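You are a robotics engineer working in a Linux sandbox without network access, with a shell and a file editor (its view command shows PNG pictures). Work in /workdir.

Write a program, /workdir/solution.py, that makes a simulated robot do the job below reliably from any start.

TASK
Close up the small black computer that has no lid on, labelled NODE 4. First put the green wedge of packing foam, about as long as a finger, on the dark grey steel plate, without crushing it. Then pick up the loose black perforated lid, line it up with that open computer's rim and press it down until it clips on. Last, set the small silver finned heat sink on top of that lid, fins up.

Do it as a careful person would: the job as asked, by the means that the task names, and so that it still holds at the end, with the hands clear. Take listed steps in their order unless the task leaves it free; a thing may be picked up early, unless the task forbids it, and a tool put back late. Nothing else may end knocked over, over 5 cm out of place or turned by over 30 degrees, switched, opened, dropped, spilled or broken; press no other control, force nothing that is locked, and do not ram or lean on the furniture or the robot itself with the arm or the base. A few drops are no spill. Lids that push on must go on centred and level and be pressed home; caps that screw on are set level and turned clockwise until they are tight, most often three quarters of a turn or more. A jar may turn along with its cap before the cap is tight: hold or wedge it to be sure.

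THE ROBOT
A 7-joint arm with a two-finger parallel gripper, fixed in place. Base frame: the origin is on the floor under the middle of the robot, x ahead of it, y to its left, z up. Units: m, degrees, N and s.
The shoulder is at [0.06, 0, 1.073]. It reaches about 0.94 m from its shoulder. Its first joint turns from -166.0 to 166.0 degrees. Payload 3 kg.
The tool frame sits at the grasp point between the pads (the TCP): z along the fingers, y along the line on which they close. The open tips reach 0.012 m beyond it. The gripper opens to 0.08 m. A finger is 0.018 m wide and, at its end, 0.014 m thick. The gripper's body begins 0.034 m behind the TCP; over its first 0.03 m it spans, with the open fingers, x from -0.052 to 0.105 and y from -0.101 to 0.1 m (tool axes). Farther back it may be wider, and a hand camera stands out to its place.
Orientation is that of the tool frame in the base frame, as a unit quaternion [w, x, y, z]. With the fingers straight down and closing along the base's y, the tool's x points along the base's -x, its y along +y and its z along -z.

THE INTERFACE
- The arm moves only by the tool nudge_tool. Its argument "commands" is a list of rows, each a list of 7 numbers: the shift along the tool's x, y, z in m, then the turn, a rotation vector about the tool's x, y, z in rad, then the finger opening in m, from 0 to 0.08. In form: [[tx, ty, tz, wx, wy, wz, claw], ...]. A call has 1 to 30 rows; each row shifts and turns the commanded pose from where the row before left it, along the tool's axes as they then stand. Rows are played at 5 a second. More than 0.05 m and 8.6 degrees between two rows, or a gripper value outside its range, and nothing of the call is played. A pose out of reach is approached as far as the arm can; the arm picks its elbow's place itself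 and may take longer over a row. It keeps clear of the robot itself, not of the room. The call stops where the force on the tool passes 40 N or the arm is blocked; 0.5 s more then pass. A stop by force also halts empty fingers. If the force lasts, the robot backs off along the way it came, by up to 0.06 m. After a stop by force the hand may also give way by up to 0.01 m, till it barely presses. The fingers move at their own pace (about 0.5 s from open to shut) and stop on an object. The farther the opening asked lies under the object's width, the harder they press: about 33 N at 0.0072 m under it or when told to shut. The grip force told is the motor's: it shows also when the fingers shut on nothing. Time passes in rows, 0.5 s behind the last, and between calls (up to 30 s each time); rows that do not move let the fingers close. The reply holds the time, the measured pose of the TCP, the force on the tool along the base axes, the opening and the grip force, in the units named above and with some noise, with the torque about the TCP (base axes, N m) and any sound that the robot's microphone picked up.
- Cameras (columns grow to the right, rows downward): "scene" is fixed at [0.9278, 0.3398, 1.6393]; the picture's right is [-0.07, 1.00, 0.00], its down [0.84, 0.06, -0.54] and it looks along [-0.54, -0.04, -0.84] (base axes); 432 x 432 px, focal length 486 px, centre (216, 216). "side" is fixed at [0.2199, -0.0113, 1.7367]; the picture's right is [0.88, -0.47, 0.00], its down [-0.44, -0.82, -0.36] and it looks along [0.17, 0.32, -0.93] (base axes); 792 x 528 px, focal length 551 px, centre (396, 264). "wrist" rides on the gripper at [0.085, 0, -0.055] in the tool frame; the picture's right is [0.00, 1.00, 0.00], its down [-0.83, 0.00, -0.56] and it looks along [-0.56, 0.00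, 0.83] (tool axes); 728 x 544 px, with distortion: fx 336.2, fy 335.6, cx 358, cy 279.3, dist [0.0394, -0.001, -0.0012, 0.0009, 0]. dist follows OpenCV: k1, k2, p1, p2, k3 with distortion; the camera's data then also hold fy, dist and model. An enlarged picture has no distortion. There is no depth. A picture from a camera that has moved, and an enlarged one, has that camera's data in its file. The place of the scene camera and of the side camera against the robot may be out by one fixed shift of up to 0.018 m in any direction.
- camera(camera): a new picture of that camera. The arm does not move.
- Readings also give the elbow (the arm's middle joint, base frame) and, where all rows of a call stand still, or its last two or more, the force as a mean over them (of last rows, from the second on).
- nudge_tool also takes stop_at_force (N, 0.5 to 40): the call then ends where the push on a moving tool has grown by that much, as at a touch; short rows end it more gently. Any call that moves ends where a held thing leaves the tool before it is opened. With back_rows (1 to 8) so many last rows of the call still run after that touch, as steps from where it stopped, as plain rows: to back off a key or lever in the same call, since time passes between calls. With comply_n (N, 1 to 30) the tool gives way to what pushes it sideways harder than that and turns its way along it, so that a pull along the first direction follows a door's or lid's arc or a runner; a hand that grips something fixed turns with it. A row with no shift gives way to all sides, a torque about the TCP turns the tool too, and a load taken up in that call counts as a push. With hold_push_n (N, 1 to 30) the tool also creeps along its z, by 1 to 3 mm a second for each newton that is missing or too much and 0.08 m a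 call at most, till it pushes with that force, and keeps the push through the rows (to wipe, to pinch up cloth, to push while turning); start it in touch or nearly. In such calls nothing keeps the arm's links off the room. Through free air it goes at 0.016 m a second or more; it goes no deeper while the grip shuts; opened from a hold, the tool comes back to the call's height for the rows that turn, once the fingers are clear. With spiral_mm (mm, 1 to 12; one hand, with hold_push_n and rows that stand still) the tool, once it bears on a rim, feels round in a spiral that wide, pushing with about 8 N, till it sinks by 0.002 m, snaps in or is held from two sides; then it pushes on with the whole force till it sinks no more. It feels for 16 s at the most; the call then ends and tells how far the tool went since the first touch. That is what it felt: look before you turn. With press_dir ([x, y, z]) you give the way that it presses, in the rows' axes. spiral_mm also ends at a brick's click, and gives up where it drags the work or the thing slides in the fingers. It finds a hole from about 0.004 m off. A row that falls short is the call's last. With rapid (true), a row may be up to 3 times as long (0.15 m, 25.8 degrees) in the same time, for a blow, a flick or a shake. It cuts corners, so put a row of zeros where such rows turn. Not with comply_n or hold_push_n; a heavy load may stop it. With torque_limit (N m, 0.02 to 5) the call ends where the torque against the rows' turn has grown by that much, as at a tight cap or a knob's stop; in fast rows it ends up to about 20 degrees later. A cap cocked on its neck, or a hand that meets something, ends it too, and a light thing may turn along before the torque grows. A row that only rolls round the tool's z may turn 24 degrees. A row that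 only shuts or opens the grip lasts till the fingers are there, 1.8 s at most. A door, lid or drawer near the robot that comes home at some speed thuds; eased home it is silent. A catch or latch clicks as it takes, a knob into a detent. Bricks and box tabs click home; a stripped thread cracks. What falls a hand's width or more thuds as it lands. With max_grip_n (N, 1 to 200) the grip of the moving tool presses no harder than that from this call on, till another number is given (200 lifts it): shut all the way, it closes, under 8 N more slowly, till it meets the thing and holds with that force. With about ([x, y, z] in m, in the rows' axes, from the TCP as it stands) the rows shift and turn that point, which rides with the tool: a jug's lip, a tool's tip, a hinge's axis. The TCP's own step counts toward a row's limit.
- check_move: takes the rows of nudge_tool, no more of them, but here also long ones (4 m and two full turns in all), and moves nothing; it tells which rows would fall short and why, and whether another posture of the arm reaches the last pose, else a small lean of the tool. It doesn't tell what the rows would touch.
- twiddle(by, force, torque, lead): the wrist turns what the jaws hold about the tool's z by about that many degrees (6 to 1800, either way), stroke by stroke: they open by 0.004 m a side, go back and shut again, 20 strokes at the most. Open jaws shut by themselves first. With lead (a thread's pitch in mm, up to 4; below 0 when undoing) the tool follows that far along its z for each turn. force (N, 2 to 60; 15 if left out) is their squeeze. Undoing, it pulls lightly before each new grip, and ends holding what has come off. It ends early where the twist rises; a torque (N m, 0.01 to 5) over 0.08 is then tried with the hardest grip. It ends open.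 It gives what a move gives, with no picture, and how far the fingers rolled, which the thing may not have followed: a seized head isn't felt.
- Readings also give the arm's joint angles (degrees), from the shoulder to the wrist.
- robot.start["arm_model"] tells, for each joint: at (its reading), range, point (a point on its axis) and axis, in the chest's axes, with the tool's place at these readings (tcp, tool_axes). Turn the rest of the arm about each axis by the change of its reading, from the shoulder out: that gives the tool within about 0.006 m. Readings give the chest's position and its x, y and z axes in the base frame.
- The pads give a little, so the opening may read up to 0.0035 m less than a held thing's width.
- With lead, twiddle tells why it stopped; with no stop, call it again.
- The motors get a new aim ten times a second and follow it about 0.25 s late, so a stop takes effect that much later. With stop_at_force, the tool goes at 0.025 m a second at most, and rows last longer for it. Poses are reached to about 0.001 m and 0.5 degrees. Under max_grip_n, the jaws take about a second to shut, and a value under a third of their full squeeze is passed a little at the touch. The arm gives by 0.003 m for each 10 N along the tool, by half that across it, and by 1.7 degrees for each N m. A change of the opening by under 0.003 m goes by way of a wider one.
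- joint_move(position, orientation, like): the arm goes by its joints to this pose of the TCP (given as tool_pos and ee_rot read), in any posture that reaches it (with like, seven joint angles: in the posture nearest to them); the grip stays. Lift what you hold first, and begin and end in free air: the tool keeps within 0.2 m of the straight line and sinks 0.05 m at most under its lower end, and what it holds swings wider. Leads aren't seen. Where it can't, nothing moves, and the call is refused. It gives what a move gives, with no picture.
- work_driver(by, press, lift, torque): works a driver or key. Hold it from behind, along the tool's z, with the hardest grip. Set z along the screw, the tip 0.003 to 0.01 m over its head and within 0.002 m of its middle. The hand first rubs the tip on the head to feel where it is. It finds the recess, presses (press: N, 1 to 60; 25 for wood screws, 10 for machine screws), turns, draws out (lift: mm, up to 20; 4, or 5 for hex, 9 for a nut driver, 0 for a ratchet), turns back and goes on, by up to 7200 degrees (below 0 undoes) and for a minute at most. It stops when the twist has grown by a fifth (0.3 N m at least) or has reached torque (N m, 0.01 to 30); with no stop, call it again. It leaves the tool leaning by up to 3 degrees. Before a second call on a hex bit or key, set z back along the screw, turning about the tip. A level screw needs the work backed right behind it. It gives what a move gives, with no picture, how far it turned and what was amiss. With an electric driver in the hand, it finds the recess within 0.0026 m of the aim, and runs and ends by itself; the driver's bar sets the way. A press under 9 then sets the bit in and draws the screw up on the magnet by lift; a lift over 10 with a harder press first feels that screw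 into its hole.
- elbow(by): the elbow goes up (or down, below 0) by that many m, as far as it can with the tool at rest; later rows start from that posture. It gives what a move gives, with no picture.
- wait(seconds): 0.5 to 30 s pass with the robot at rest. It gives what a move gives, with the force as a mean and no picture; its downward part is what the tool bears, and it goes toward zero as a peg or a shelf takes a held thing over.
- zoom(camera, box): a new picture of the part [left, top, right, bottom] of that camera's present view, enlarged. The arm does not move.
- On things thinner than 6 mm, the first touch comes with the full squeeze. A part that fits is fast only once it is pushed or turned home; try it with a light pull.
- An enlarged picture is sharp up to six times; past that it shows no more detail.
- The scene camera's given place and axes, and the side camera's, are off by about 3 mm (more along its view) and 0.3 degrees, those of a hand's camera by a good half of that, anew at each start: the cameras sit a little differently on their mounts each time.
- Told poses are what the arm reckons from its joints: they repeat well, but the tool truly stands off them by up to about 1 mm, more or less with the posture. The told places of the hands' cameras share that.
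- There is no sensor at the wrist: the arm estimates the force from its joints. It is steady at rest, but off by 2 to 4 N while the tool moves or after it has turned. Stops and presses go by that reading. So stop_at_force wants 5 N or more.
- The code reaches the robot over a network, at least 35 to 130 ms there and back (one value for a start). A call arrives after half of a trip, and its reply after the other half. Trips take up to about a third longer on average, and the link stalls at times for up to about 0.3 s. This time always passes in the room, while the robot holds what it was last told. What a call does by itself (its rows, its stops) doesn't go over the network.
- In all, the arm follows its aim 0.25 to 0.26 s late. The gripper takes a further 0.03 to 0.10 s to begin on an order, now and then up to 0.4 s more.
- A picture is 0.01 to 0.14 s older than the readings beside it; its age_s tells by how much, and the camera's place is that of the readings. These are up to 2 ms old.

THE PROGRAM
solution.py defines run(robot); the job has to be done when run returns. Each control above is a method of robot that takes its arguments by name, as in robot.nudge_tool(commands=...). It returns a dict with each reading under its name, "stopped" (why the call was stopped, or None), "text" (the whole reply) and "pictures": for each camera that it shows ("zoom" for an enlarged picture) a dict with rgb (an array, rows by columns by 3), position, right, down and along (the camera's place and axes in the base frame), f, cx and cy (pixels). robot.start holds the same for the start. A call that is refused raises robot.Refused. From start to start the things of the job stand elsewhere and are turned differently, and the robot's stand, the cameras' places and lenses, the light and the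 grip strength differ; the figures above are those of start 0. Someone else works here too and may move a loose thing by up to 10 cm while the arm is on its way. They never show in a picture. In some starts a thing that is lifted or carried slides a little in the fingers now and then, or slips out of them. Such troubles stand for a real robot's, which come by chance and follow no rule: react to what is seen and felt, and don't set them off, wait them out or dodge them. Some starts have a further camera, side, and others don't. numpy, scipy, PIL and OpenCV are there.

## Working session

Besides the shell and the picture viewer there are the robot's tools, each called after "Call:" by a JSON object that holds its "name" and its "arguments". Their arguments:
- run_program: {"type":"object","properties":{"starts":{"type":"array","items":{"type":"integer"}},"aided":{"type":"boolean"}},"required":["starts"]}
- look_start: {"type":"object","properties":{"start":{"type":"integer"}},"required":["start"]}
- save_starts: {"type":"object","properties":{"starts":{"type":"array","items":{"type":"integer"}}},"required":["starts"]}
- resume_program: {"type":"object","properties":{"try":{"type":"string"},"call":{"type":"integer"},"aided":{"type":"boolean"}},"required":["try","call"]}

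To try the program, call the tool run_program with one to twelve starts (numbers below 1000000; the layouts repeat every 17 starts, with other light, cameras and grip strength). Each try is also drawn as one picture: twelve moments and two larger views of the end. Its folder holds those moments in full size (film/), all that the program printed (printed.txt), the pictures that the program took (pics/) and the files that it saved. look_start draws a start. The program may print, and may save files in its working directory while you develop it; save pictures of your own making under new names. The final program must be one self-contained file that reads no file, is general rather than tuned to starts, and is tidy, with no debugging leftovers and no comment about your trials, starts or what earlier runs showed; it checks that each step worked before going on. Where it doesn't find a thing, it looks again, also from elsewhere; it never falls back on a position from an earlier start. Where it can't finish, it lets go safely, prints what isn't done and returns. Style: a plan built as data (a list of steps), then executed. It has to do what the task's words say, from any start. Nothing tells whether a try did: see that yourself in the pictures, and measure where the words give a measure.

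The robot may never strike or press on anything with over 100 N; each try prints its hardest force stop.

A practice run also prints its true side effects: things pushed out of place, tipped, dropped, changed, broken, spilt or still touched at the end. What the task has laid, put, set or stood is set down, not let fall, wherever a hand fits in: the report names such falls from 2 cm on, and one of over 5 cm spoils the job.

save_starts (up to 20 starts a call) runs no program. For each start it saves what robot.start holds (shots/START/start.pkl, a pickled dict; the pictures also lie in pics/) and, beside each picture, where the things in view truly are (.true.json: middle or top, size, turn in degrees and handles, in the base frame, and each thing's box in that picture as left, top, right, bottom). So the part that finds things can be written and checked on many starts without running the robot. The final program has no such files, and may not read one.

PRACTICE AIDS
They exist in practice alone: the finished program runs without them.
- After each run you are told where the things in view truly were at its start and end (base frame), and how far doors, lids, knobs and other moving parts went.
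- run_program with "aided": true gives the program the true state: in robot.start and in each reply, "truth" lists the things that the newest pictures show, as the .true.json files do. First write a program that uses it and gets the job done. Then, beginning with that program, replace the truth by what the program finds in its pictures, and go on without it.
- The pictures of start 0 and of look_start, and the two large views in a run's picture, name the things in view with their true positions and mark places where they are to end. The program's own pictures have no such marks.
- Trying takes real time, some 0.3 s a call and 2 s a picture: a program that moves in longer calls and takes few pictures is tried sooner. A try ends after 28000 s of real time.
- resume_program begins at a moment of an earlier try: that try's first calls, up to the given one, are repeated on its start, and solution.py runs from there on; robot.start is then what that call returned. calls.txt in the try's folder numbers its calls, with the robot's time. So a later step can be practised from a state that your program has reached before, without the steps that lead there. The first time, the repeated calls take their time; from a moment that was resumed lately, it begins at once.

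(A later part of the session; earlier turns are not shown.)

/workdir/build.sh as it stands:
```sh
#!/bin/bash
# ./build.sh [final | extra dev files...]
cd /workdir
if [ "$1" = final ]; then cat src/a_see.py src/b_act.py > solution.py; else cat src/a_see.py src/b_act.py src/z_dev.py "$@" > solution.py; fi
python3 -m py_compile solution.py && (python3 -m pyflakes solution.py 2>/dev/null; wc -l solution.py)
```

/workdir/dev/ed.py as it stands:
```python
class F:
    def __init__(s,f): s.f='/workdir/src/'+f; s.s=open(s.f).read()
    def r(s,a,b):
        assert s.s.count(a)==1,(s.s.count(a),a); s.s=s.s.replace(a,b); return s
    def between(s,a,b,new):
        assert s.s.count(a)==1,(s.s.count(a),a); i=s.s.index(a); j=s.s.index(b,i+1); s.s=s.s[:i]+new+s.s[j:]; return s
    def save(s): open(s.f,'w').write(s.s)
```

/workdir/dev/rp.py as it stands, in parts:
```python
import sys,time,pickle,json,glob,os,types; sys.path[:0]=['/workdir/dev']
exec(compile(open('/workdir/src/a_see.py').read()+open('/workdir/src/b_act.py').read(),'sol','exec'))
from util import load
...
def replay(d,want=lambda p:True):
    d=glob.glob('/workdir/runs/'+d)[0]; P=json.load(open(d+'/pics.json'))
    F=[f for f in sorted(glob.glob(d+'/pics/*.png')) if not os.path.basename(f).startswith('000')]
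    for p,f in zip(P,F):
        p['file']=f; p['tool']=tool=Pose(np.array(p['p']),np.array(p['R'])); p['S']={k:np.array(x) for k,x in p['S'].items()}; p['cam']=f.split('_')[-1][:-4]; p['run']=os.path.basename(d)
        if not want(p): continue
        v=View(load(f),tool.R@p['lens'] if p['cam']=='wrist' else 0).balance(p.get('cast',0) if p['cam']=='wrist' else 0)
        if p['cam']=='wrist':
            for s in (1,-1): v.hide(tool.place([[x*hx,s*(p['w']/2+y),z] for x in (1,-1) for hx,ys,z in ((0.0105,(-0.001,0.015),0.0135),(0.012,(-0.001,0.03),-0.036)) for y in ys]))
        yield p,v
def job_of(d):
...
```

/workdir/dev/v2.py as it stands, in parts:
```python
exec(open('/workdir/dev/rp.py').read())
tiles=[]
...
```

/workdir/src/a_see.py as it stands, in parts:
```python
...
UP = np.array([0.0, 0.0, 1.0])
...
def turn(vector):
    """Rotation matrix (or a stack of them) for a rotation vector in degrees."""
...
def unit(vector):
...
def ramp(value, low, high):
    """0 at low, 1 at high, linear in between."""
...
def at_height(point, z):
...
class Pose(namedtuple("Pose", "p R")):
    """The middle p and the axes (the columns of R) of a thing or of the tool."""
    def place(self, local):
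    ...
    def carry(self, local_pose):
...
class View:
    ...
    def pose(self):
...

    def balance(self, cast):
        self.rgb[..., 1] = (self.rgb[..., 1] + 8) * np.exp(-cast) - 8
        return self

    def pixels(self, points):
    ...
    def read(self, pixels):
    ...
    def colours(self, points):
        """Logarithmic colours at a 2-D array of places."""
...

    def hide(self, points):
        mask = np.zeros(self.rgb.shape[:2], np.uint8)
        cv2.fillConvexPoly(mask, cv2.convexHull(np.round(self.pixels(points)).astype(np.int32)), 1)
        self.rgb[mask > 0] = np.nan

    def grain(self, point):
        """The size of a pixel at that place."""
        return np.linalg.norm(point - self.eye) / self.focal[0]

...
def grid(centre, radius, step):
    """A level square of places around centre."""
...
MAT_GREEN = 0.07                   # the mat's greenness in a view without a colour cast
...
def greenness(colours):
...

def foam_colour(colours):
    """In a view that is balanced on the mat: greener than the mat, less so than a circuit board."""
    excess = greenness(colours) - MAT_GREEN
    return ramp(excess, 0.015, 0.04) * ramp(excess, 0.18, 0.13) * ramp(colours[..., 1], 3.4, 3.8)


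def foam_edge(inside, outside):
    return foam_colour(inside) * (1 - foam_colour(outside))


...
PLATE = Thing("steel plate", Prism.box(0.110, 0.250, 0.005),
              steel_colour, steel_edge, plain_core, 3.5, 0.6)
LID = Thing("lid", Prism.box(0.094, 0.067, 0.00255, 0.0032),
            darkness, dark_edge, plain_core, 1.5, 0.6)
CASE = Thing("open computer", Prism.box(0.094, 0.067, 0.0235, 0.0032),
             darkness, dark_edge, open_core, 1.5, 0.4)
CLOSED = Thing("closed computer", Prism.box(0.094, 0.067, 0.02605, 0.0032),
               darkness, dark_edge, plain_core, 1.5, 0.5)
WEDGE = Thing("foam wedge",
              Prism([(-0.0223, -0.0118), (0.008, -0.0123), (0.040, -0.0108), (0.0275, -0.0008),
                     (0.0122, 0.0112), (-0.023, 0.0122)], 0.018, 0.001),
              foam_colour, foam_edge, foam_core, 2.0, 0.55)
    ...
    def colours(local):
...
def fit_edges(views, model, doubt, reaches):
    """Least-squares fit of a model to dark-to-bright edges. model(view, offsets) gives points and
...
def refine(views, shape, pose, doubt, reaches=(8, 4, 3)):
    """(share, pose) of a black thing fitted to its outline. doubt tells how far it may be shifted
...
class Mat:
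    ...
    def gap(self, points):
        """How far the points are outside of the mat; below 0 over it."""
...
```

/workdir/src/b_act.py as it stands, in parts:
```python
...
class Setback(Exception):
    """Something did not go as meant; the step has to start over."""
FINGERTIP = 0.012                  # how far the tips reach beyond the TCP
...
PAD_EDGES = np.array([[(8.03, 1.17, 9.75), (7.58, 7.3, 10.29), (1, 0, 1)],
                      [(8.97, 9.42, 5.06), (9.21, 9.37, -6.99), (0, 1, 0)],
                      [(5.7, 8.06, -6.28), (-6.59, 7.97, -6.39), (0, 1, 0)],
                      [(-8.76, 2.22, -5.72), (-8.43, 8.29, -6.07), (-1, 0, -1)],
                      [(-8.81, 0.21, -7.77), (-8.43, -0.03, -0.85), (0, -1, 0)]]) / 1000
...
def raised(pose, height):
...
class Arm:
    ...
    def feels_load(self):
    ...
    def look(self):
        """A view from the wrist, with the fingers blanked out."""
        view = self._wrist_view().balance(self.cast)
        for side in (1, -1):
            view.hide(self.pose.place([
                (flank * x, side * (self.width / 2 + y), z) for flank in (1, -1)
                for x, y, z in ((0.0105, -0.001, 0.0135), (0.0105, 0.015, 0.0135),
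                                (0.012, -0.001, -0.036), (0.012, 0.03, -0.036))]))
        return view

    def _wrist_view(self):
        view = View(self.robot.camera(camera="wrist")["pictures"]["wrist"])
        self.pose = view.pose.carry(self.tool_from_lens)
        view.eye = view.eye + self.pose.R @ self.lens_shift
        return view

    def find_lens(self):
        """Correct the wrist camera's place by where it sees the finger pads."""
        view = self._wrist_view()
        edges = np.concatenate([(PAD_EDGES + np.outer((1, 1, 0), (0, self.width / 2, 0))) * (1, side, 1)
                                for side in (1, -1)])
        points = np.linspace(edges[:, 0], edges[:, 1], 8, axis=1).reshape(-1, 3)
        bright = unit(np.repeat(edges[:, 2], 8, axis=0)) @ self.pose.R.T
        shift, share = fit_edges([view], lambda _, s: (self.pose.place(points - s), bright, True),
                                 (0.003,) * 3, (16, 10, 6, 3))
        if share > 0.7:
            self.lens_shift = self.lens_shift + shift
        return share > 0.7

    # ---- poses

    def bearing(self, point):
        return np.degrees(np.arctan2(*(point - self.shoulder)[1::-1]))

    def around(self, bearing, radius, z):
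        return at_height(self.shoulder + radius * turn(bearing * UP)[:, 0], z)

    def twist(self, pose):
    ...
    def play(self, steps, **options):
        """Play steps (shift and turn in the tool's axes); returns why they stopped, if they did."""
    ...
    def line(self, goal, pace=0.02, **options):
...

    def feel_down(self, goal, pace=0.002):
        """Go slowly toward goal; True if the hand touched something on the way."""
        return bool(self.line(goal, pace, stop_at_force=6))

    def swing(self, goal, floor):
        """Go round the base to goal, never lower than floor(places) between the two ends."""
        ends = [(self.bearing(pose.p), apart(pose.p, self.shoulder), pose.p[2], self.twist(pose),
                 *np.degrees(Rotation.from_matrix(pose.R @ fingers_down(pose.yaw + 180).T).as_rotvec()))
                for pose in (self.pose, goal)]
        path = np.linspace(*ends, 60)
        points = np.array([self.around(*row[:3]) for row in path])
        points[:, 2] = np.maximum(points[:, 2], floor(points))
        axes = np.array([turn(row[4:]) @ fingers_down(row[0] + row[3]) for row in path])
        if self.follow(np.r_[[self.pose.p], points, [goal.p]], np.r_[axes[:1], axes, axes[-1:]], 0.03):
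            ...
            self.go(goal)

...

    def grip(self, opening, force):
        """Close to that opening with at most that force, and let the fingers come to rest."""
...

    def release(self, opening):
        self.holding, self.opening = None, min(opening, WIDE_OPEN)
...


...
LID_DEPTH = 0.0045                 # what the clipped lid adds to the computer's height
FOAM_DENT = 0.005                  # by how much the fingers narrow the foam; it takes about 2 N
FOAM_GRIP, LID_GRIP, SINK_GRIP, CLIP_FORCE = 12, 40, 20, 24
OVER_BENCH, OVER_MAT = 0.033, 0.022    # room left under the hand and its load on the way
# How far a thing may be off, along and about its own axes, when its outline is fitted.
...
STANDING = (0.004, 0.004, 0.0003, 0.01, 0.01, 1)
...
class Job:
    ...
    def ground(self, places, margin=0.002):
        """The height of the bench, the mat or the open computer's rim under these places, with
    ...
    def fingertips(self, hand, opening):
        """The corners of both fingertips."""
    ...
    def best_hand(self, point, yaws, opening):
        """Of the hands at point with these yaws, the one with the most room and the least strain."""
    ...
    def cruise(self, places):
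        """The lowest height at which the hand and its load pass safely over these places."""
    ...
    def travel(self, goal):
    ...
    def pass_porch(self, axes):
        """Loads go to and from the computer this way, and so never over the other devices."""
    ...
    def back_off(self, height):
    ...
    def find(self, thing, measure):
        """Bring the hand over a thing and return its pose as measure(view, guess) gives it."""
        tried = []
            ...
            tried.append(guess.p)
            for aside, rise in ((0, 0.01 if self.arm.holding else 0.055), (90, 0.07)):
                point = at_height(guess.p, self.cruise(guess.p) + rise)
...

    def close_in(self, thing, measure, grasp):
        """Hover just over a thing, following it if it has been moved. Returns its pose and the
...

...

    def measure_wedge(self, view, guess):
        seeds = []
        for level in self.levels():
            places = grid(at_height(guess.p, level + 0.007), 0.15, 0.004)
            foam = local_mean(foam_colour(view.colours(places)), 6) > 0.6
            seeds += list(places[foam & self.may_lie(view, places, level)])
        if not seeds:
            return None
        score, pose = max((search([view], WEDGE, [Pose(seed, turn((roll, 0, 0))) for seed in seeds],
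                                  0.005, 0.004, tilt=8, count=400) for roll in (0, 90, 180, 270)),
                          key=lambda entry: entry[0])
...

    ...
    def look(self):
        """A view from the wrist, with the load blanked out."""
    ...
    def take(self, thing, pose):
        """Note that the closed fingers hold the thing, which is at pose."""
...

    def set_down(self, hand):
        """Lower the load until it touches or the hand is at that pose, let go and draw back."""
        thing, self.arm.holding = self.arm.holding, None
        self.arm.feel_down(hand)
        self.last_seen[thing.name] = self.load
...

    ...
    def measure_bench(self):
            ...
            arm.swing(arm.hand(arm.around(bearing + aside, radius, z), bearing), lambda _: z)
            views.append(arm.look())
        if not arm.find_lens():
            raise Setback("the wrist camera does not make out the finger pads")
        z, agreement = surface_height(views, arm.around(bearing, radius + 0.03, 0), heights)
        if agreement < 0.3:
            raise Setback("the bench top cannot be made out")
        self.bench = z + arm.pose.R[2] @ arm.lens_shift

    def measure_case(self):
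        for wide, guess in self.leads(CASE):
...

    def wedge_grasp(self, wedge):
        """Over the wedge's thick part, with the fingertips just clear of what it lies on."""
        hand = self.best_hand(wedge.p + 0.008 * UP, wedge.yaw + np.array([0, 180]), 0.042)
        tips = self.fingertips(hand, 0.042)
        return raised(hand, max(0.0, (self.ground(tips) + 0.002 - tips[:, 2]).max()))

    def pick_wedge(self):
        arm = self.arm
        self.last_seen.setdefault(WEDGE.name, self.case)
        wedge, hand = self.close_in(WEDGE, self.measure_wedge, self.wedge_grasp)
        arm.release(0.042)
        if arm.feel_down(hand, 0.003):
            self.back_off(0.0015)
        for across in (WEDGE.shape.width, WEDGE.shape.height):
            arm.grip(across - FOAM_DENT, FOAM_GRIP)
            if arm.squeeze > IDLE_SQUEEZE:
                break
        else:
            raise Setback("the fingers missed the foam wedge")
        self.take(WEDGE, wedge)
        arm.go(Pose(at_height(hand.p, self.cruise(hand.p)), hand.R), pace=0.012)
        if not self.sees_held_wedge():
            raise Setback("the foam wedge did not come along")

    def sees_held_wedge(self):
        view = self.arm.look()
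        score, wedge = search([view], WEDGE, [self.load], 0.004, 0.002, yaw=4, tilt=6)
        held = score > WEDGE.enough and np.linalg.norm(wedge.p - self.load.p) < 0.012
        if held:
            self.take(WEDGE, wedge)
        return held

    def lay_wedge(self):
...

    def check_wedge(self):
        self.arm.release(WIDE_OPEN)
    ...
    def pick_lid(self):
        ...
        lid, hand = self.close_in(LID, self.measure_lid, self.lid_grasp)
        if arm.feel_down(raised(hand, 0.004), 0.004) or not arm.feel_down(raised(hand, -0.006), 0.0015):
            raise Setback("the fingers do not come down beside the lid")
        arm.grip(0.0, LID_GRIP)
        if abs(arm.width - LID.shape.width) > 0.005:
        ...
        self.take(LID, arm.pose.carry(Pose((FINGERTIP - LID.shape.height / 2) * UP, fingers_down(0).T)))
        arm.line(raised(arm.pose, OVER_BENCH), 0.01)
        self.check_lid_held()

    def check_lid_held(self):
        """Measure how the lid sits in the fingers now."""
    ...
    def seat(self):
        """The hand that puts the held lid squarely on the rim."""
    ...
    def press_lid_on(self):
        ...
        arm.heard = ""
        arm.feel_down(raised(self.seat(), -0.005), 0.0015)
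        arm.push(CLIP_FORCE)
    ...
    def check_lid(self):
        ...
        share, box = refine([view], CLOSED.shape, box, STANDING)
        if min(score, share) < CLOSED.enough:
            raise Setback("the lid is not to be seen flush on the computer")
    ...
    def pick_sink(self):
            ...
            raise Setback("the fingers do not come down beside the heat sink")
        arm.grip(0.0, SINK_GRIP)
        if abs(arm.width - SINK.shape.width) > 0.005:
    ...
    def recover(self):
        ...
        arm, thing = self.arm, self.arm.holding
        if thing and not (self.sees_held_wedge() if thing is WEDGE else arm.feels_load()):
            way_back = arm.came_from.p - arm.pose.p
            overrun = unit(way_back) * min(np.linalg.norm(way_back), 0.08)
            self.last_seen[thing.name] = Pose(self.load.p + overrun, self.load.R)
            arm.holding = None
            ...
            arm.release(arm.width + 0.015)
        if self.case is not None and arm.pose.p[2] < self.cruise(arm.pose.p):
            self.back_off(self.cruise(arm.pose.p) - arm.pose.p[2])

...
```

View /workdir/pics/a.png

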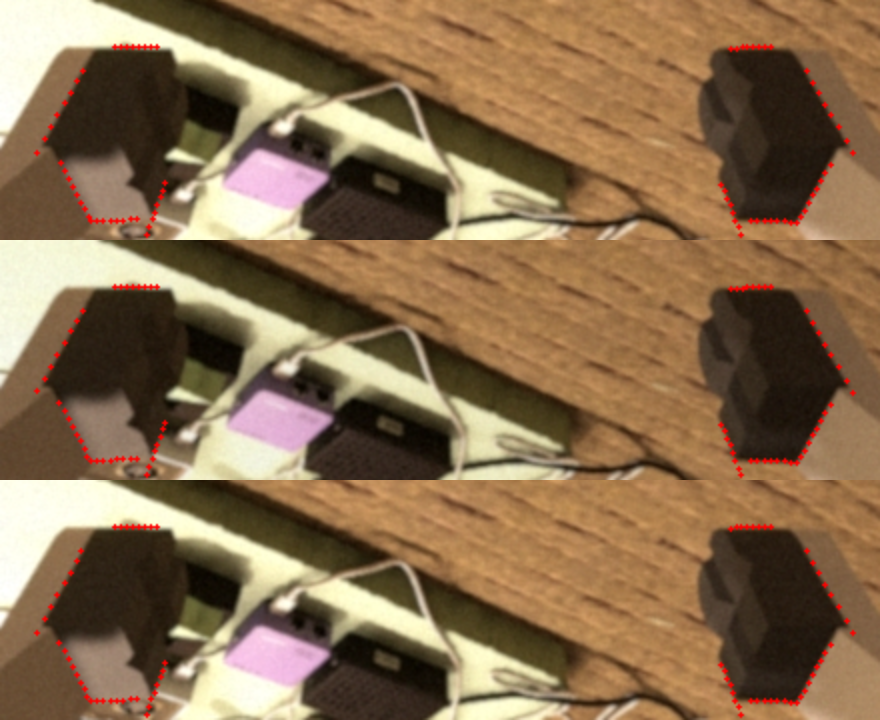

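```bash
cd /workdir
cd dev && cat > e2.py <<'E'
from ed import F
f=F('a_see.py')
f.between('''def foam_colour(colours):''','''def foam_edge''','''def foam_colour(colours):
    """Greener than the bench and the plate, less so than a circuit board."""
    green = greenness(colours)
    return ramp(green, 0.028, 0.052) * ramp(green, 0.25, 0.2) * ramp(colours[..., 1], 3.4, 3.8)


''')
f.between('''    def hide(self, points):''','''    def grain''','''    def silhouette(self, points):
        mask = np.zeros(self.rgb.shape[:2], np.uint8)
        cv2.fillConvexPoly(mask, cv2.convexHull(np.round(self.pixels(points)).astype(np.int32)), 1)
        return mask > 0

    def hide(self, points):
        self.rgb[self.silhouette(points)] = np.nan

''')
f.r('''    def balance(self, cast):
''','''    def balance(self, cast):
        """Take that much greenness (one number, or one for each pixel) out of the picture."""
''')
f.r("darkness, dark_edge, plain_core, 1.5, 0.5)","darkness, dark_edge, plain_core, 1.5, 0.3)")
f.save()
f=F('b_act.py')
f.r("view = self._wrist_view().balance(self.cast)","view = self.bare_look().balance(self.cast)")
f.r("def _wrist_view(self):","def bare_look(self):")
f.between('''    def find_lens(self):''','''    # ---- poses''','''    def find_lens(self, views):
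        """Correct the wrist camera's place, in these views too, by where it sees the finger pads."""
        edges = np.concatenate([(PAD_EDGES + np.outer((1, 1, 0), (0, self.width / 2, 0))) * (1, side, 1)
                                for side in (1, -1)])
        points = np.linspace(edges[:, 0], edges[:, 1], 8, axis=1).reshape(-1, 3)
        bright = unit(np.repeat(edges[:, 2], 8, axis=0))

        def model(view, shift):
            tool = view.pose.carry(self.tool_from_lens)
            return tool.place(points - shift), bright @ tool.R.T, True

        shift, share = fit_edges(views, model, (0.003,) * 3, (16, 10, 6, 3))
        if share < 0.5:
            raise Setback("the wrist camera does not make out the finger pads")
        self.lens_shift = self.lens_shift + shift
        for view in views:
            view.eye = view.eye + view.pose.carry(self.tool_from_lens).R @ shift

''')
f.between('''    def feel_down(self''','''    def swing''','''    def feel_down(self, goal):
        """Go down to goal, the last part slowly; True if the hand touched something on the way."""
        near = raised(goal, 0.012)
        if self.pose.p[2] > near.p[2] + 0.004 and self.line(near, 0.003, stop_at_force=6):
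            return True
        return bool(self.line(goal, 0.001, stop_at_force=6))

''')
f.between('''    def grip(self, opening, force):''','''    def release''','''    def grip(self, opening):
        """Close to that opening and let the fingers come to rest."""
        self.opening = opening
        self.play([np.zeros(6)] * 5)

    def still_holds(self):
        """Whether the load is felt in any of a few readings at rest."""
        thing, self.holding = self.holding, None
        for _ in range(3):
            self.play([np.zeros(6)])
            if self.feels_load():
                self.holding = thing
                break
        return self.holding is not None

''')
f.r('''FOAM_DENT = 0.005                  # by how much the fingers narrow the foam; it takes about 2 N
FOAM_GRIP, LID_GRIP, SINK_GRIP, CLIP_FORCE = 12, 40, 20, 24
''','''FOAM_OPENINGS = (0.042, 0.034, 0.027, 0.019, 0.013)    # the fingers close on foam by these steps
FOAM_FELT = 0.7                    # and stop as soon as they press on it that hard
CLIP_FORCE = 24
''')
f.r('''            views.append(arm.look())
        if not arm.find_lens():
            raise Setback("the wrist camera does not make out the finger pads")
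''','''            views.append(arm.bare_look())
        arm.find_lens(views)
''')
f.r("self.bench = z + arm.pose.R[2] @ arm.lens_shift","self.bench = z")
f.r('''    def measure_wedge(self, view, guess):
        seeds = []
''','''    def measure_wedge(self, view, guess):
        """The foam is only a little greener than the mat, so the mat's green is taken out of the
        picture wherever it is the backdrop."""
        places = grid(at_height(guess.p, self.bench), 0.3, 0.01)
        mat = places[self.mat.gap(places) < 0.025]
        case = self.case.place(CASE.shape.vertices)
        backdrop = view.silhouette(np.r_[mat, mat + (self.mat_top - self.bench) * UP, case]) & ~view.silhouette(case)
        view.balance(0.8 * MAT_GREEN * backdrop)
        seeds = []
''')
f.between('''    def wedge_grasp(self''','''    def check_wedge(self):''','''    def wedge_grasp(self, wedge):
        """Over the wedge's thick part, with the fingertips just clear of what it lies on."""
        hand = self.best_hand(wedge.p + 0.003 * UP, wedge.yaw + np.array([0, 180]), FOAM_OPENINGS[0])
        tips = self.fingertips(hand, FOAM_OPENINGS[0])
        return raised(hand, max(0.0, (self.ground(tips) + 0.0015 - tips[:, 2]).max()))

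    def pick_wedge(self):
        arm = self.arm
        self.last_seen.setdefault(WEDGE.name, self.case)
        wedge, hand = self.close_in(WEDGE, self.measure_wedge, self.wedge_grasp)
        arm.release(FOAM_OPENINGS[0])
        if arm.feel_down(hand):
            self.back_off(0.002)
        for opening in FOAM_OPENINGS[1:]:
            arm.grip(opening)
            if arm.squeeze > FOAM_FELT:
                self.take(WEDGE, wedge)
                self.lift()
                return
        raise Setback("the fingers missed the foam wedge")

    def lay_wedge(self):
        arm = self.arm
        if self.mat.gap(arm.pose.p) < 0:
            self.pass_porch(arm.pose.R)
        plate = self.find(PLATE, self.measure_plate)
        depth = max(self.in_hand.p[2] + WEDGE.shape.height / 2 - 0.004, FINGERTIP + 0.002)
        hand = arm.hand(plate.p + (PLATE.shape.height / 2 + depth) * UP, arm.pose.yaw + 180)
        self.travel(raised(hand, 0.014))
        self.set_down(hand)

''')
f.r('''    def set_down(self, hand):''','''    def lift(self):
        self.arm.line(raised(self.arm.pose, max(0.0, self.cruise(self.arm.pose.p) - self.arm.pose.p[2])), 0.01)

    def set_down(self, hand):''')
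f.r('''        if arm.feel_down(raised(hand, 0.004), 0.004) or not arm.feel_down(raised(hand, -0.006), 0.0015):
            raise Setback("the fingers do not come down beside the lid")
        arm.grip(0.0, LID_GRIP)''','''        if not arm.feel_down(raised(hand, -0.006)) or arm.pose.p[2] > hand.p[2] + 0.006:
            raise Setback("the fingers do not come down beside the lid")
        arm.grip(0.0)''')
f.r('''        arm.line(raised(arm.pose, OVER_BENCH), 0.01)
        self.check_lid_held()''','''        self.lift()
        self.check_lid_held()''')
f.r("        arm.line(raised(arm.pose, OVER_BENCH), 0.01)\n","        self.lift()\n")
f.r("arm.feel_down(raised(self.seat(), -0.005), 0.0015)","arm.feel_down(raised(self.seat(), -0.005))")
f.r("arm.feel_down(hand, 0.003)","arm.feel_down(hand)").r("arm.grip(0.0, SINK_GRIP)","arm.grip(0.0)")
f.r("if min(score, share) < CLOSED.enough:","still_open, _ = search([view], CASE, [raised(box, -LID.shape.height / 2)], 0.002, 0.0, yaw=1, count=60)\n        if score < CLOSED.enough or share < 0.65 or still_open > CASE.enough:")
f.r("if thing and not (self.sees_held_wedge() if thing is WEDGE else arm.feels_load()):\n            way_back = arm.came_from.p - arm.pose.p\n","way_back = arm.came_from.p - arm.pose.p\n        if thing and not arm.still_holds():\n")
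f.r('''        if self.case is not None and arm.pose.p[2] < self.cruise(arm.pose.p):
            self.back_off(self.cruise(arm.pose.p) - arm.pose.p[2])''','''        if self.bench is not None:
            self.lift()''')
f.r("0.01 if self.arm.holding else 0.055), (90, 0.07))","0.02), (90, 0.04)) if self.arm.holding else ((0, 0.055), (90, 0.07))")
f.save()
E
python3 e2.py; cd ..; ./build.sh; cat > dev/v3.py <<'E'
exec(open('/workdir/dev/rp.py').read())
_s=search; L=[]
def search(*a,**k):
    r=_s(*a,**k); L.append(r[0]); return r
tiles=[]
for run in sorted(glob.glob('/workdir/runs/'+sys.argv[1])):
    run=os.path.basename(run); j=job_of(run); out=[]; k=0
    for p,v in replay(run,lambda p:p['cam']=='wrist' and ('pick_wedge' in p['tag'] and 'close_in' in p['tag'] or 'check_wedge' in p['tag'])):
        k+=1
        if k>9: break
        L.clear(); W=p['S']['W']; q=j.measure_wedge(v,p['tool'])
        t=W[:3]-0.008*turn((W[3]+214)*UP)[:,0]
        out.append('%d:%.2f'%(p['n'],max(L+[0]))+('(%d,%d,%d;%d,%d)'%(*((q.p-t)@p['tool'].R*1000),(q.yaw-W[3]-214+180)%360-180,q.tilt-W[4]) if q else '--'))
    print(run[4:],*out)
E
python3 dev/v3.py '016*'
cat > dev/v4.py <<'E'
exec(open('/workdir/dev/rp.py').read())
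for run in sorted(glob.glob('/workdir/runs/'+sys.argv[1])):
    run=os.path.basename(run); j=job_of(run); out=[]
    for p,v in replay(run,lambda p:'check_lid' in p['tag'] or ('measure_case' in p['tag'] and p['cam']=='wrist')):
        out.append('%s %.2f'%(p['tag'][-1][:3],search([v], CASE, [j.case], 0.002, 0.0, yaw=1, count=60)[0]))
    print(run,*out)
E
python3 dev/v4.py '016*'
```

```text
1311 solution.py
start0 14:0.97(3,7,-1;-2,-1) 16:0.99(1,6,-3;-2,-10) 31:0.92(-6,4,3;-1,4) 33:0.97(-2,4,0;-3,11) 35:1.00(-3,5,1;0,1) 52:1.00(-2,5,0;0,3)
start1 14:0.96(1,6,-4;-1,1) 16:1.00(-1,5,-4;-2,-9) 27:0.99(1,7,-7;-2,-3) 29:1.00(-2,4,-6;-2,-14) 45:0.94(-4,3,4;-33,-4) 47:1.00(-2,4,8;-34,0) 58:1.00(-1,4,6;-33,-5) 60:0.99(-1,2,10;-34,-10) 72:1.00(-4,6,-2;0,2)
start2 26:0.92(1,6,0;0,2) 28:0.95(-1,5,-4;-1,-11) 46:0.92(-12,2,7;-1,7) 48:0.97(-5,5,2;-1,0) 50:0.96(-9,5,4;-2,6) 52:0.95(-7,5,1;-3,9) 54:1.00(-4,-3,-2;0,9) 56:0.95(-6,6,1;0,1) 58:0.97(-3,6,-3;0,9)
start3 14:0.98(2,7,-3;-1,2) 16:1.00(-2,5,-2;-2,-11) 32:0.95(-6,4,10;1,16) 34:1.00(-5,6,0;0,1) 45:1.00(-3,6,-2;-1,4) 47:1.00(-4,6,0;0,2) 58:0.94(-6,6,2;-1,13) 60:1.00(-5,6,0;0,4) 75:1.00(-4,6,0;0,4)
start4 14:0.96(0,5,-2;0,0) 16:1.00(-2,3,-3;0,-11) 34:0.98(0,4,-5;0,3)
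start5 14:0.97(0,7,-1;-1,0) 16:1.00(-1,5,-3;-2,-11) 31:1.00(-3,7,0;0,1) 33:0.97(-4,6,0;0,5) 42:0.99(-3,5,-3;-2,13) 44:0.94(-4,6,1;1,21) 57:0.99(-2,6,-3;0,4) 59:1.00(-3,6,0;0,2) 68:1.00(-3,6,0;-2,11)
start8 14:0.94(0,7,-1;0,3) 16:1.00(-1,5,-3;-2,-11) 34:0.95(-3,7,0;-1,2) 36:1.00(-5,6,1;0,2) 38:0.99(-3,6,0;-2,13) 40:0.98(-6,-3,-1;-1,1) 42:1.00(-4,5,0;-1,0) 44:1.00(-4,6,-2;-1,1) 46:0.99(-6,-4,0;-1,2)
start9 14:0.89(0,7,-1;-1,-1) 16:1.00(-2,4,-4;-2,-9) 27:0.97(-2,5,-5;0,2) 29:1.00(-3,5,-2;0,-5) 38:0.90(3,0,-13;-14,30) 40:0.82(5,2,-16;-17,29) 42:0.81(4,5,-7;-11,-33) 44:0.89(3,1,-11;163,30) 46:0.82(1,2,-7;163,24)
016_start0 loo 0.67 loo 0.62 loo 0.68 loo 0.00 loo 0.07
016_start1 loo 0.70 loo 0.66 loo 0.68
016_start2 loo 0.53 loo 0.54 loo 0.63
016_start3 loo 0.68 loo 0.65 loo 0.70 loo 0.00 loo 0.24
016_start4 loo 0.70 loo 0.72 loo 0.73 loo 0.00 loo 0.24 loo 0.33
016_start5 loo 0.72 loo 0.67 loo 0.74 loo 0.00 loo 0.10
016_start8 loo 0.58 loo 0.64 loo 0.68
016_start9 loo 0.69 loo 0.68 loo 0.74
```

```bash
cd /workdir/dev && cat > e3.py <<'E'
from ed import F
f=F('b_act.py')
f.r('''        return raised(hand, max(0.0, (self.ground(tips) + 0.0015 - tips[:, 2]).max()))''','''        return raised(hand, (self.ground(tips) + 0.0015 - tips[:, 2]).max())''').r("self.best_hand(wedge.p + 0.003 * UP,","self.best_hand(wedge.p + 0.008 * UP,")
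f.between('''    def check_lid(self):''','''    # ---- the heat sink''','''    def measure_closed_case(self, view):
        score, box = search([view], CLOSED, [raised(self.case, LID.shape.height / 2)], 0.03, 0.0, yaw=10)
        share, box = refine([view], CLOSED.shape, box, STANDING)
        if score < CLOSED.enough or share < 0.65:
            raise Setback("the computer is not to be seen with its lid flush")
        self.case = Pose(at_height(box.p, self.case.p[2]), box.R)

    def check_lid(self):
        """The computer must now be a plain black box that shows nothing of its green board."""
        self.travel(self.arm.hand(self.case.p + 0.075 * UP, self.case.yaw))
        view = self.look()
        self.measure_closed_case(view)
        if search([view], CASE, [self.case], 0.002, 0.0, yaw=1, count=60)[0] > CASE.enough:
            raise Setback("the computer is still open")

''')
f.r("        self.check_lid()\n","        self.measure_closed_case(self.look())\n")
f.save()
E
python3 e3.py; cd ..; ./build.sh; cat > dev/sum.py <<'E'
import sys,glob,json,os,re,numpy as np
for d in sorted(glob.glob('/workdir/runs/'+sys.argv[1]),key=lambda d:int(d.split('start')[-1])):
    L=open(d+'/log.txt').read().split('\n'); out=[]
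    for i,l in enumerate(L):
        if l.startswith('!!'):
            c=[x for x in L[:i] if x.startswith('  #')][-1]
            out.append(c.split()[0]+' '+l[12:-2][-38:]+' '+' '.join(re.findall(r'[WLHC]=\[[^]]*\]',c)).replace(', ',','))
    print(os.path.basename(d),*out,sep='\n   ')
E
```

```text
1316 solution.py
```

Call:
{"name": "run_program", "arguments": {"starts": [1,2,8,9,11,12,13,15], "aided": true}}

```text
start 1: the program ran to its end; ended at 199 s after 142 calls; force stops 1, the hardest at 58 N; side effects: none; picture: runs/017_start1/film.png
truly, at the start (base frame, m): foam wedge middle [0.696, 0.34, 0.835], turned -91.0 degrees; steel plate middle [0.384, 0.023, 0.782], turned -177.0 degrees; studded computer middle [0.71, 0.333, 0.817], turned 87.0 degrees; heat sink middle [0.543, 0.328, 0.785], turned 105.0 degrees; black computer lid middle [0.43, 0.3, 0.782], turned -90.0 degrees
truly, at the end (base frame, m): foam wedge middle [0.387, 0.015, 0.794], turned 151.0 degrees; steel plate middle [0.384, 0.023, 0.782], turned -177.0 degrees; studded computer middle [0.706, 0.332, 0.817], turned 89.0 degrees; heat sink middle [0.705, 0.33, 0.838], turned 179.0 degrees; black computer lid middle [0.706, 0.332, 0.831], turned -91.0 degrees; foam crumb middle [0.588, 0.152, 0.781], turned -139.0 degrees; node 4 power button middle [0.686, 0.285, 0.82], slid to -0.0 (shut 0.0, open 0.001); memory card middle [0.705, 0.29, 0.809], turned 179.0 degrees; router power plug middle [0.672, 0.41, 0.813], turned -92.0 degrees; adapter lead plug middle [0.748, 0.297, 0.813], turned 89.0 degrees; mini router middle [0.711, 0.427, 0.817], turned -92.0 degrees
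truly, parts that move: node 4 power button slides from 0 (shut) to 1 (open) mm: -0 at the start, -0 to -0 on the way, -0 at the end; router reset button slides from 0 (shut) to 1 (open) mm: -0 at the start, -0 to -0 on the way, -0 at the end; node 3 power button slides from 0 (shut) to 1 (open) mm: -0 at the start, -0 to -0 on the way, -0 at the end; node 2 cooling fan turns from 0 (shut) to 360 (open) degrees: -0 at the start, -0 to -0 on the way, -0 at the end
Setback while trying to put the foam wedge on the steel plate: the fingers lost their hold on the foam wedge
Setback while trying to put the foam wedge on the steel plate: the fingers lost their hold on the foam wedge
Setback while trying to put the foam wedge on the steel plate: the fingers lost their hold on the foam wedge
Setback while trying to put the foam wedge on the steel plate: the fingers lost their hold on the foam wedge
Setback while trying to put the foam wedge on the steel plate: the fingers lost their hold on the foam wedge
Done: the wedge is on the plate, the lid is clipped on and the heat sink stands on it.
clock 196.2 calls 140 bench 0.7806 lens [-0.3607  1.8171 -0.028 ]

start 2: the program ran to its end; ended at 127 s after 84 calls; force stops 0; side effects: none; picture: runs/017_start2/film.png
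truly, at the start (base frame, m): foam wedge middle [0.746, 0.34, 0.835], turned -91.0 degrees; steel plate middle [0.359, -0.049, 0.782], turned -48.0 degrees; studded computer middle [0.76, 0.333, 0.817], turned 87.0 degrees; heat sink middle [0.5, 0.204, 0.785], turned 157.0 degrees; black computer lid middle [0.48, 0.3, 0.782], turned -90.0 degrees; router power plug middle [0.722, 0.409, 0.813], turned -92.0 degrees
truly, at the end (base frame, m): foam wedge middle [0.368, -0.048, 0.794], turned -170.0 degrees; steel plate middle [0.359, -0.049, 0.782], turned -48.0 degrees; studded computer middle [0.758, 0.333, 0.817], turned 89.0 degrees; heat sink middle [0.758, 0.329, 0.838], turned 179.0 degrees; black computer lid middle [0.758, 0.333, 0.831], turned -91.0 degrees; router power plug middle [0.722, 0.41, 0.813], turned -92.0 degrees
truly, parts that move: node 2 cooling fan turns from 0 (shut) to 360 (open) degrees: -0 at the start, -0 to -0 on the way, -0 at the end; node 4 power button slides from 0 (shut) to 1 (open) mm: -0 at the start, -0 to -0 on the way, -0 at the end; router reset button slides from 0 (shut) to 1 (open) mm: -0 at the start, -0 to -0 on the way, -0 at the end; node 3 power button slides from 0 (shut) to 1 (open) mm: -0 at the start, -0 to -0 on the way, -0 at the end
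Done: the wedge is on the plate, the lid is clipped on and the heat sink stands on it.
clock 123.6 calls 82 bench 0.7791 lens [ 0.2473 -1.1032 -0.7078]

start 8: the program ran to its end; ended at 127 s after 87 calls; force stops 0; side effects: none; picture: runs/017_start8/film.png
truly, at the start (base frame, m): foam wedge middle [0.39, -0.696, 0.835], turned 179.0 degrees; steel plate middle [0.151, -0.26, 0.782], turned -87.0 degrees; studded computer middle [0.383, -0.71, 0.817], turned -3.0 degrees; heat sink middle [0.289, -0.546, 0.785], turned -177.0 degrees; black computer lid middle [0.35, -0.43, 0.782], turned -180.0 degrees; router power plug middle [0.46, -0.672, 0.813], turned 178.0 degrees; router reset button middle [0.447, -0.718, 0.819], slid to -0.0 (shut 0.0, open 0.001); mini router middle [0.477, -0.711, 0.817], turned 178.0 degrees; node 3 power button middle [0.518, -0.7, 0.82], slid to -0.0 (shut 0.0, open 0.001); adapter lead plug middle [0.346, -0.751, 0.813], turned -3.0 degrees; black computer lid middle [0.565, -0.72, 0.831], turned -2.0 degrees; studded computer middle [0.565, -0.72, 0.817], turned -2.0 degrees
truly, at the end (base frame, m): foam wedge middle [0.146, -0.265, 0.794], turned 60.0 degrees; steel plate middle [0.151, -0.26, 0.782], turned -87.0 degrees; studded computer middle [0.384, -0.708, 0.817], turned -1.0 degrees; heat sink middle [0.383, -0.708, 0.838], turned -90.0 degrees; black computer lid middle [0.384, -0.708, 0.831], turned 179.0 degrees; foam crumb middle [0.202, -0.588, 0.781], turned 131.0 degrees; node 4 power button middle [0.336, -0.688, 0.82], slid to -0.0 (shut 0.0, open 0.001); router power plug middle [0.46, -0.673, 0.813], turned 178.0 degrees
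truly, parts that move: router reset button slides from 0 (shut) to 1 (open) mm: -0 at the start, -0 to -0 on the way, -0 at the end; node 3 power button slides from 0 (shut) to 1 (open) mm: -0 at the start, -0 to -0 on the way, -0 at the end; node 2 cooling fan turns from 0 (shut) to 360 (open) degrees: -0 at the start, -0 to -0 on the way, -0 at the end; node 4 power button slides from 0 (shut) to 1 (open) mm: -0 at the start, -0 to -0 on the way, -0 at the end
Done: the wedge is on the plate, the lid is clipped on and the heat sink stands on it.
clock 124.4 calls 85 bench 0.7811 lens [-0.3213  2.2723  2.512 ]

start 9: the program ran to its end; ended at 133 s after 89 calls; force stops 0; side effects: none; picture: runs/017_start9/film.png
truly, at the start (base frame, m): foam wedge middle [0.803, -0.252, 0.835], turned -136.0 degrees; steel plate middle [0.423, -0.208, 0.782], turned -110.0 degrees; studded computer middle [0.808, -0.267, 0.817], turned 42.0 degrees; heat sink middle [0.854, 0.146, 0.785], turned -64.0 degrees; black computer lid middle [0.587, -0.092, 0.782], turned -135.0 degrees
truly, at the end (base frame, m): foam wedge middle [0.431, -0.209, 0.794], turned -142.0 degrees; steel plate middle [0.423, -0.208, 0.782], turned -110.0 degrees; studded computer middle [0.809, -0.267, 0.817], turned 42.0 degrees; heat sink middle [0.807, -0.268, 0.838], turned -48.0 degrees; black computer lid middle [0.809, -0.267, 0.831], turned -138.0 degrees
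truly, parts that move: node 4 power button slides from 0 (shut) to 1 (open) mm: -0 at the start, -0 to -0 on the way, -0 at the end; node 2 cooling fan turns from 0 (shut) to 360 (open) degrees: -0 at the start, -0 to -0 on the way, -0 at the end; router reset button slides from 0 (shut) to 1 (open) mm: -0 at the start, -0 to -0 on the way, -0 at the end; node 3 power button slides from 0 (shut) to 1 (open) mm: -0 at the start, -0 to -0 on the way, -0 at the end
Done: the wedge is on the plate, the lid is clipped on and the heat sink stands on it.
clock 130.3 calls 87 bench 0.7820 lens [ 1.6353 -1.3643 -0.626 ]

start 11: the program ran to its end; ended at 753 s after 473 calls; force stops 0; side effects: foam wedge tipped; picture: runs/017_start11/film.png
truly, at the start (base frame, m): foam wedge middle [0.39, -0.696, 0.835], turned 179.0 degrees; steel plate middle [-0.004, -0.581, 0.782], turned -158.0 degrees; studded computer middle [0.383, -0.71, 0.817], turned -3.0 degrees; heat sink middle [0.282, -0.487, 0.785], turned 48.0 degrees; black computer lid middle [0.35, -0.43, 0.782], turned -180.0 degrees; node 4 power button middle [0.336, -0.689, 0.82], slid to -0.0 (shut 0.0, open 0.001)
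truly, at the end (base frame, m): foam wedge middle [0.005, -0.566, 0.802], turned -153.0 degrees; steel plate middle [-0.004, -0.581, 0.782], turned -158.0 degrees; studded computer middle [0.384, -0.705, 0.817], turned -4.0 degrees; heat sink middle [0.282, -0.487, 0.785], turned 48.0 degrees; black computer lid middle [0.384, -0.708, 0.832], turned 178.0 degrees; router power plug middle [0.46, -0.672, 0.813], turned 178.0 degrees
truly, parts that move: node 4 power button slides from 0 (shut) to 1 (open) mm: -0 at the start, -0 to -0 on the way, -0 at the end; node 3 power button slides from 0 (shut) to 1 (open) mm: -0 at the start, -0 to -0 on the way, -0 at the end; node 2 cooling fan turns from 0 (shut) to 360 (open) degrees: -0 at the start, -0 to -0 on the way, -0 at the end; router reset button slides from 0 (shut) to 1 (open) mm: -0 at the start, -0 to -0 on the way, -0 at the end; power strip switch turns from -11 (shut) to 11 (open) degrees: -11 at the start, -11 to -11 on the way, -11 at the end
Setback while trying to put the foam wedge on the steel plate: the fingers lost their hold on the foam wedge
Setback while trying to put the foam wedge on the steel plate: the fingers lost their hold on the foam wedge
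Setback while trying to put the foam wedge on the steel plate: the fingers lost their hold on the foam wedge
Setback while trying to clip the lid onto the open computer: the fingers lost their hold on the lid
Setback while trying to clip the lid onto the open computer: the lid is nowhere to be seen
Setback while trying to clip the lid onto the open computer: the lid is nowhere to be seen
Setback while trying to clip the lid onto the open computer: the lid is nowhere to be seen
Setback while trying to clip the lid onto the open computer: the lid is nowhere to be seen
Setback while trying to clip the lid onto the open computer: the lid is nowhere to be seen
Setback while trying to clip the lid onto the open computer: the lid is nowhere to be seen
Setback while trying to clip the lid onto the open computer: the lid is nowhere to be seen
Setback while trying to clip the lid onto the open computer: the lid is nowhere to be seen
Setback while trying to clip the lid onto the open computer: the lid is nowhere to be seen
Not done: clip the lid onto the open computer; see that the lid is on; set the heat sink on the lid, fins up; take the hand away.
clock 749.0 calls 471 bench 0.7800 lens [-0.7984 -0.4543 -1.2424]

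start 12: the program ran to its end; ended at 126 s after 83 calls; force stops 0; side effects: none; picture: runs/017_start12/film.png
truly, at the start (base frame, m): foam wedge middle [0.31, 0.746, 0.835], turned -1.0 degrees; steel plate middle [0.51, 0.39, 0.782], turned 23.0 degrees; studded computer middle [0.317, 0.76, 0.817], turned 177.0 degrees; heat sink middle [0.18, 0.483, 0.785], turned -61.0 degrees; black computer lid middle [0.35, 0.48, 0.782], turned 0.0 degrees
truly, at the end (base frame, m): foam wedge middle [0.505, 0.395, 0.794], turned -10.0 degrees; steel plate middle [0.51, 0.39, 0.782], turned 23.0 degrees; studded computer middle [0.317, 0.76, 0.817], turned 177.0 degrees; heat sink middle [0.317, 0.759, 0.838], turned -93.0 degrees; black computer lid middle [0.317, 0.76, 0.831], turned -3.0 degrees; router power plug middle [0.241, 0.722, 0.813], turned -2.0 degrees
truly, parts that move: node 2 cooling fan turns from 0 (shut) to 360 (open) degrees: -0 at the start, -0 to -0 on the way, -0 at the end; node 4 power button slides from 0 (shut) to 1 (open) mm: -0 at the start, -0 to -0 on the way, -0 at the end; router reset button slides from 0 (shut) to 1 (open) mm: -0 at the start, -0 to -0 on the way, -0 at the end; node 3 power button slides from 0 (shut) to 1 (open) mm: -0 at the start, -0 to -0 on the way, -0 at the end
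Done: the wedge is on the plate, the lid is clipped on and the heat sink stands on it.
clock 124.4 calls 81 bench 0.7805 lens [1.2442 0.3259 1.0856]

start 13: the program ran to its end; ended at 123 s after 85 calls; force stops 0; side effects: none; picture: runs/017_start13/film.png
truly, at the start (base frame, m): foam wedge middle [0.746, 0.34, 0.835], turned -91.0 degrees; steel plate middle [0.36, 0.045, 0.782], turned 139.0 degrees; studded computer middle [0.76, 0.333, 0.817], turned 87.0 degrees; heat sink middle [0.493, 0.588, 0.785], turned 90.0 degrees; black computer lid middle [0.48, 0.3, 0.782], turned -90.0 degrees; torn card scrap middle [0.808, 0.096, 0.783], its own corners [[0.802, 0.134, 0.783], [0.771, 0.09, 0.791], [0.819, 0.061, 0.786], [0.848, 0.104, 0.784]], 100% lying open; node 4 power button middle [0.739, 0.286, 0.82], slid to -0.0 (shut 0.0, open 0.001); dark foam shaving middle [0.841, 0.171, 0.781], turned -90.0 degrees; adapter lead middle [0.882, 0.105, 0.793]; adapter lead plug middle [0.801, 0.296, 0.813], turned 87.0 degrees
truly, at the end (base frame, m): foam wedge middle [0.371, 0.044, 0.794], turned -74.0 degrees; steel plate middle [0.36, 0.045, 0.782], turned 139.0 degrees; studded computer middle [0.76, 0.333, 0.817], turned 87.0 degrees; heat sink middle [0.761, 0.334, 0.838], turned -2.0 degrees; black computer lid middle [0.76, 0.333, 0.831], turned -92.0 degrees; router power plug middle [0.723, 0.41, 0.813], turned -92.0 degrees
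truly, parts that move: node 4 power button slides from 0 (shut) to 1 (open) mm: -0 at the start, -0 to -0 on the way, -0 at the end; router reset button slides from 0 (shut) to 1 (open) mm: -0 at the start, -0 to -0 on the way, -0 at the end; node 2 cooling fan turns from 0 (shut) to 360 (open) degrees: -0 at the start, -0 to -0 on the way, -0 at the end; node 3 power button slides from 0 (shut) to 1 (open) mm: -0 at the start, -0 to -0 on the way, -0 at the end
Done: the wedge is on the plate, the lid is clipped on and the heat sink stands on it.
clock 120.0 calls 83 bench 0.7795 lens [ 0.3162  0.0532 -2.1171]

start 15: the program ran to its end; ended at 228 s after 160 calls; force stops 1, the hardest at 43 N; side effects: none; picture: runs/017_start15/film.png
truly, at the start (base frame, m): foam wedge middle [0.696, 0.34, 0.835], turned -91.0 degrees; steel plate middle [0.466, -0.007, 0.782], turned -159.0 degrees; studded computer middle [0.71, 0.333, 0.817], turned 87.0 degrees; heat sink middle [0.578, 0.379, 0.785], turned -94.0 degrees; black computer lid middle [0.43, 0.3, 0.782], turned -90.0 degrees; torn card scrap middle [0.758, 0.096, 0.783], its own corners [[0.752, 0.134, 0.783], [0.721, 0.09, 0.791], [0.769, 0.061, 0.786], [0.798, 0.104, 0.784]], 100% lying open; node 4 power button middle [0.689, 0.286, 0.82], slid to -0.0 (shut 0.0, open 0.001); memory card middle [0.708, 0.291, 0.809], turned 177.0 degrees; dark foam shaving middle [0.791, 0.171, 0.781], turned -90.0 degrees; adapter lead middle [0.832, 0.105, 0.793]; adapter lead plug middle [0.751, 0.296, 0.813], turned 87.0 degrees
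truly, at the end (base frame, m): foam wedge middle [0.363, 0.218, 0.789], turned -167.0 degrees; steel plate middle [0.466, -0.007, 0.782], turned -159.0 degrees; studded computer middle [0.708, 0.333, 0.817], turned 87.0 degrees; heat sink middle [0.578, 0.379, 0.785], turned -94.0 degrees; black computer lid middle [0.43, 0.3, 0.782], turned -90.0 degrees; router power plug middle [0.672, 0.409, 0.813], turned -92.0 degrees; mini router middle [0.711, 0.427, 0.817], turned -92.0 degrees; adapter lead plug middle [0.749, 0.296, 0.813], turned 87.0 degrees
truly, parts that move: node 4 power button slides from 0 (shut) to 1 (open) mm: -0 at the start, -0 to -0 on the way, -0 at the end; router reset button slides from 0 (shut) to 1 (open) mm: -0 at the start, -0 to -0 on the way, -0 at the end; node 2 cooling fan turns from 0 (shut) to 360 (open) degrees: -0 at the start, -0 to -0 on the way, -0 at the end; node 3 power button slides from 0 (shut) to 1 (open) mm: -0 at the start, -0 to -0 on the way, -0 at the end
Setback while trying to put the foam wedge on the steel plate: the fingers lost their hold on the foam wedge
Setback while trying to put the foam wedge on the steel plate: the fingers lost their hold on the foam wedge
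Setback while trying to put the foam wedge on the steel plate: the fingers lost their hold on the foam wedge
Setback while trying to put the foam wedge on the steel plate: the fingers lost their hold on the foam wedge
Setback while trying to put the foam wedge on the steel plate: the fingers lost their hold on the foam wedge
Setback while trying to put the foam wedge on the steel plate: the fingers lost their hold on the foam wedge
Setback while trying to put the foam wedge on the steel plate: the fingers lost their hold on the foam wedge
Setback while trying to put the foam wedge on the steel plate: the fingers lost their hold on the foam wedge
Not done: put the foam wedge on the steel plate; clip the lid onto the open computer; see that the lid is on; set the heat sink on the lid, fins up; take the hand away.
clock 223.5 calls 158 bench 0.7806 lens [-0.1916 -0.762  -1.804 ]
```

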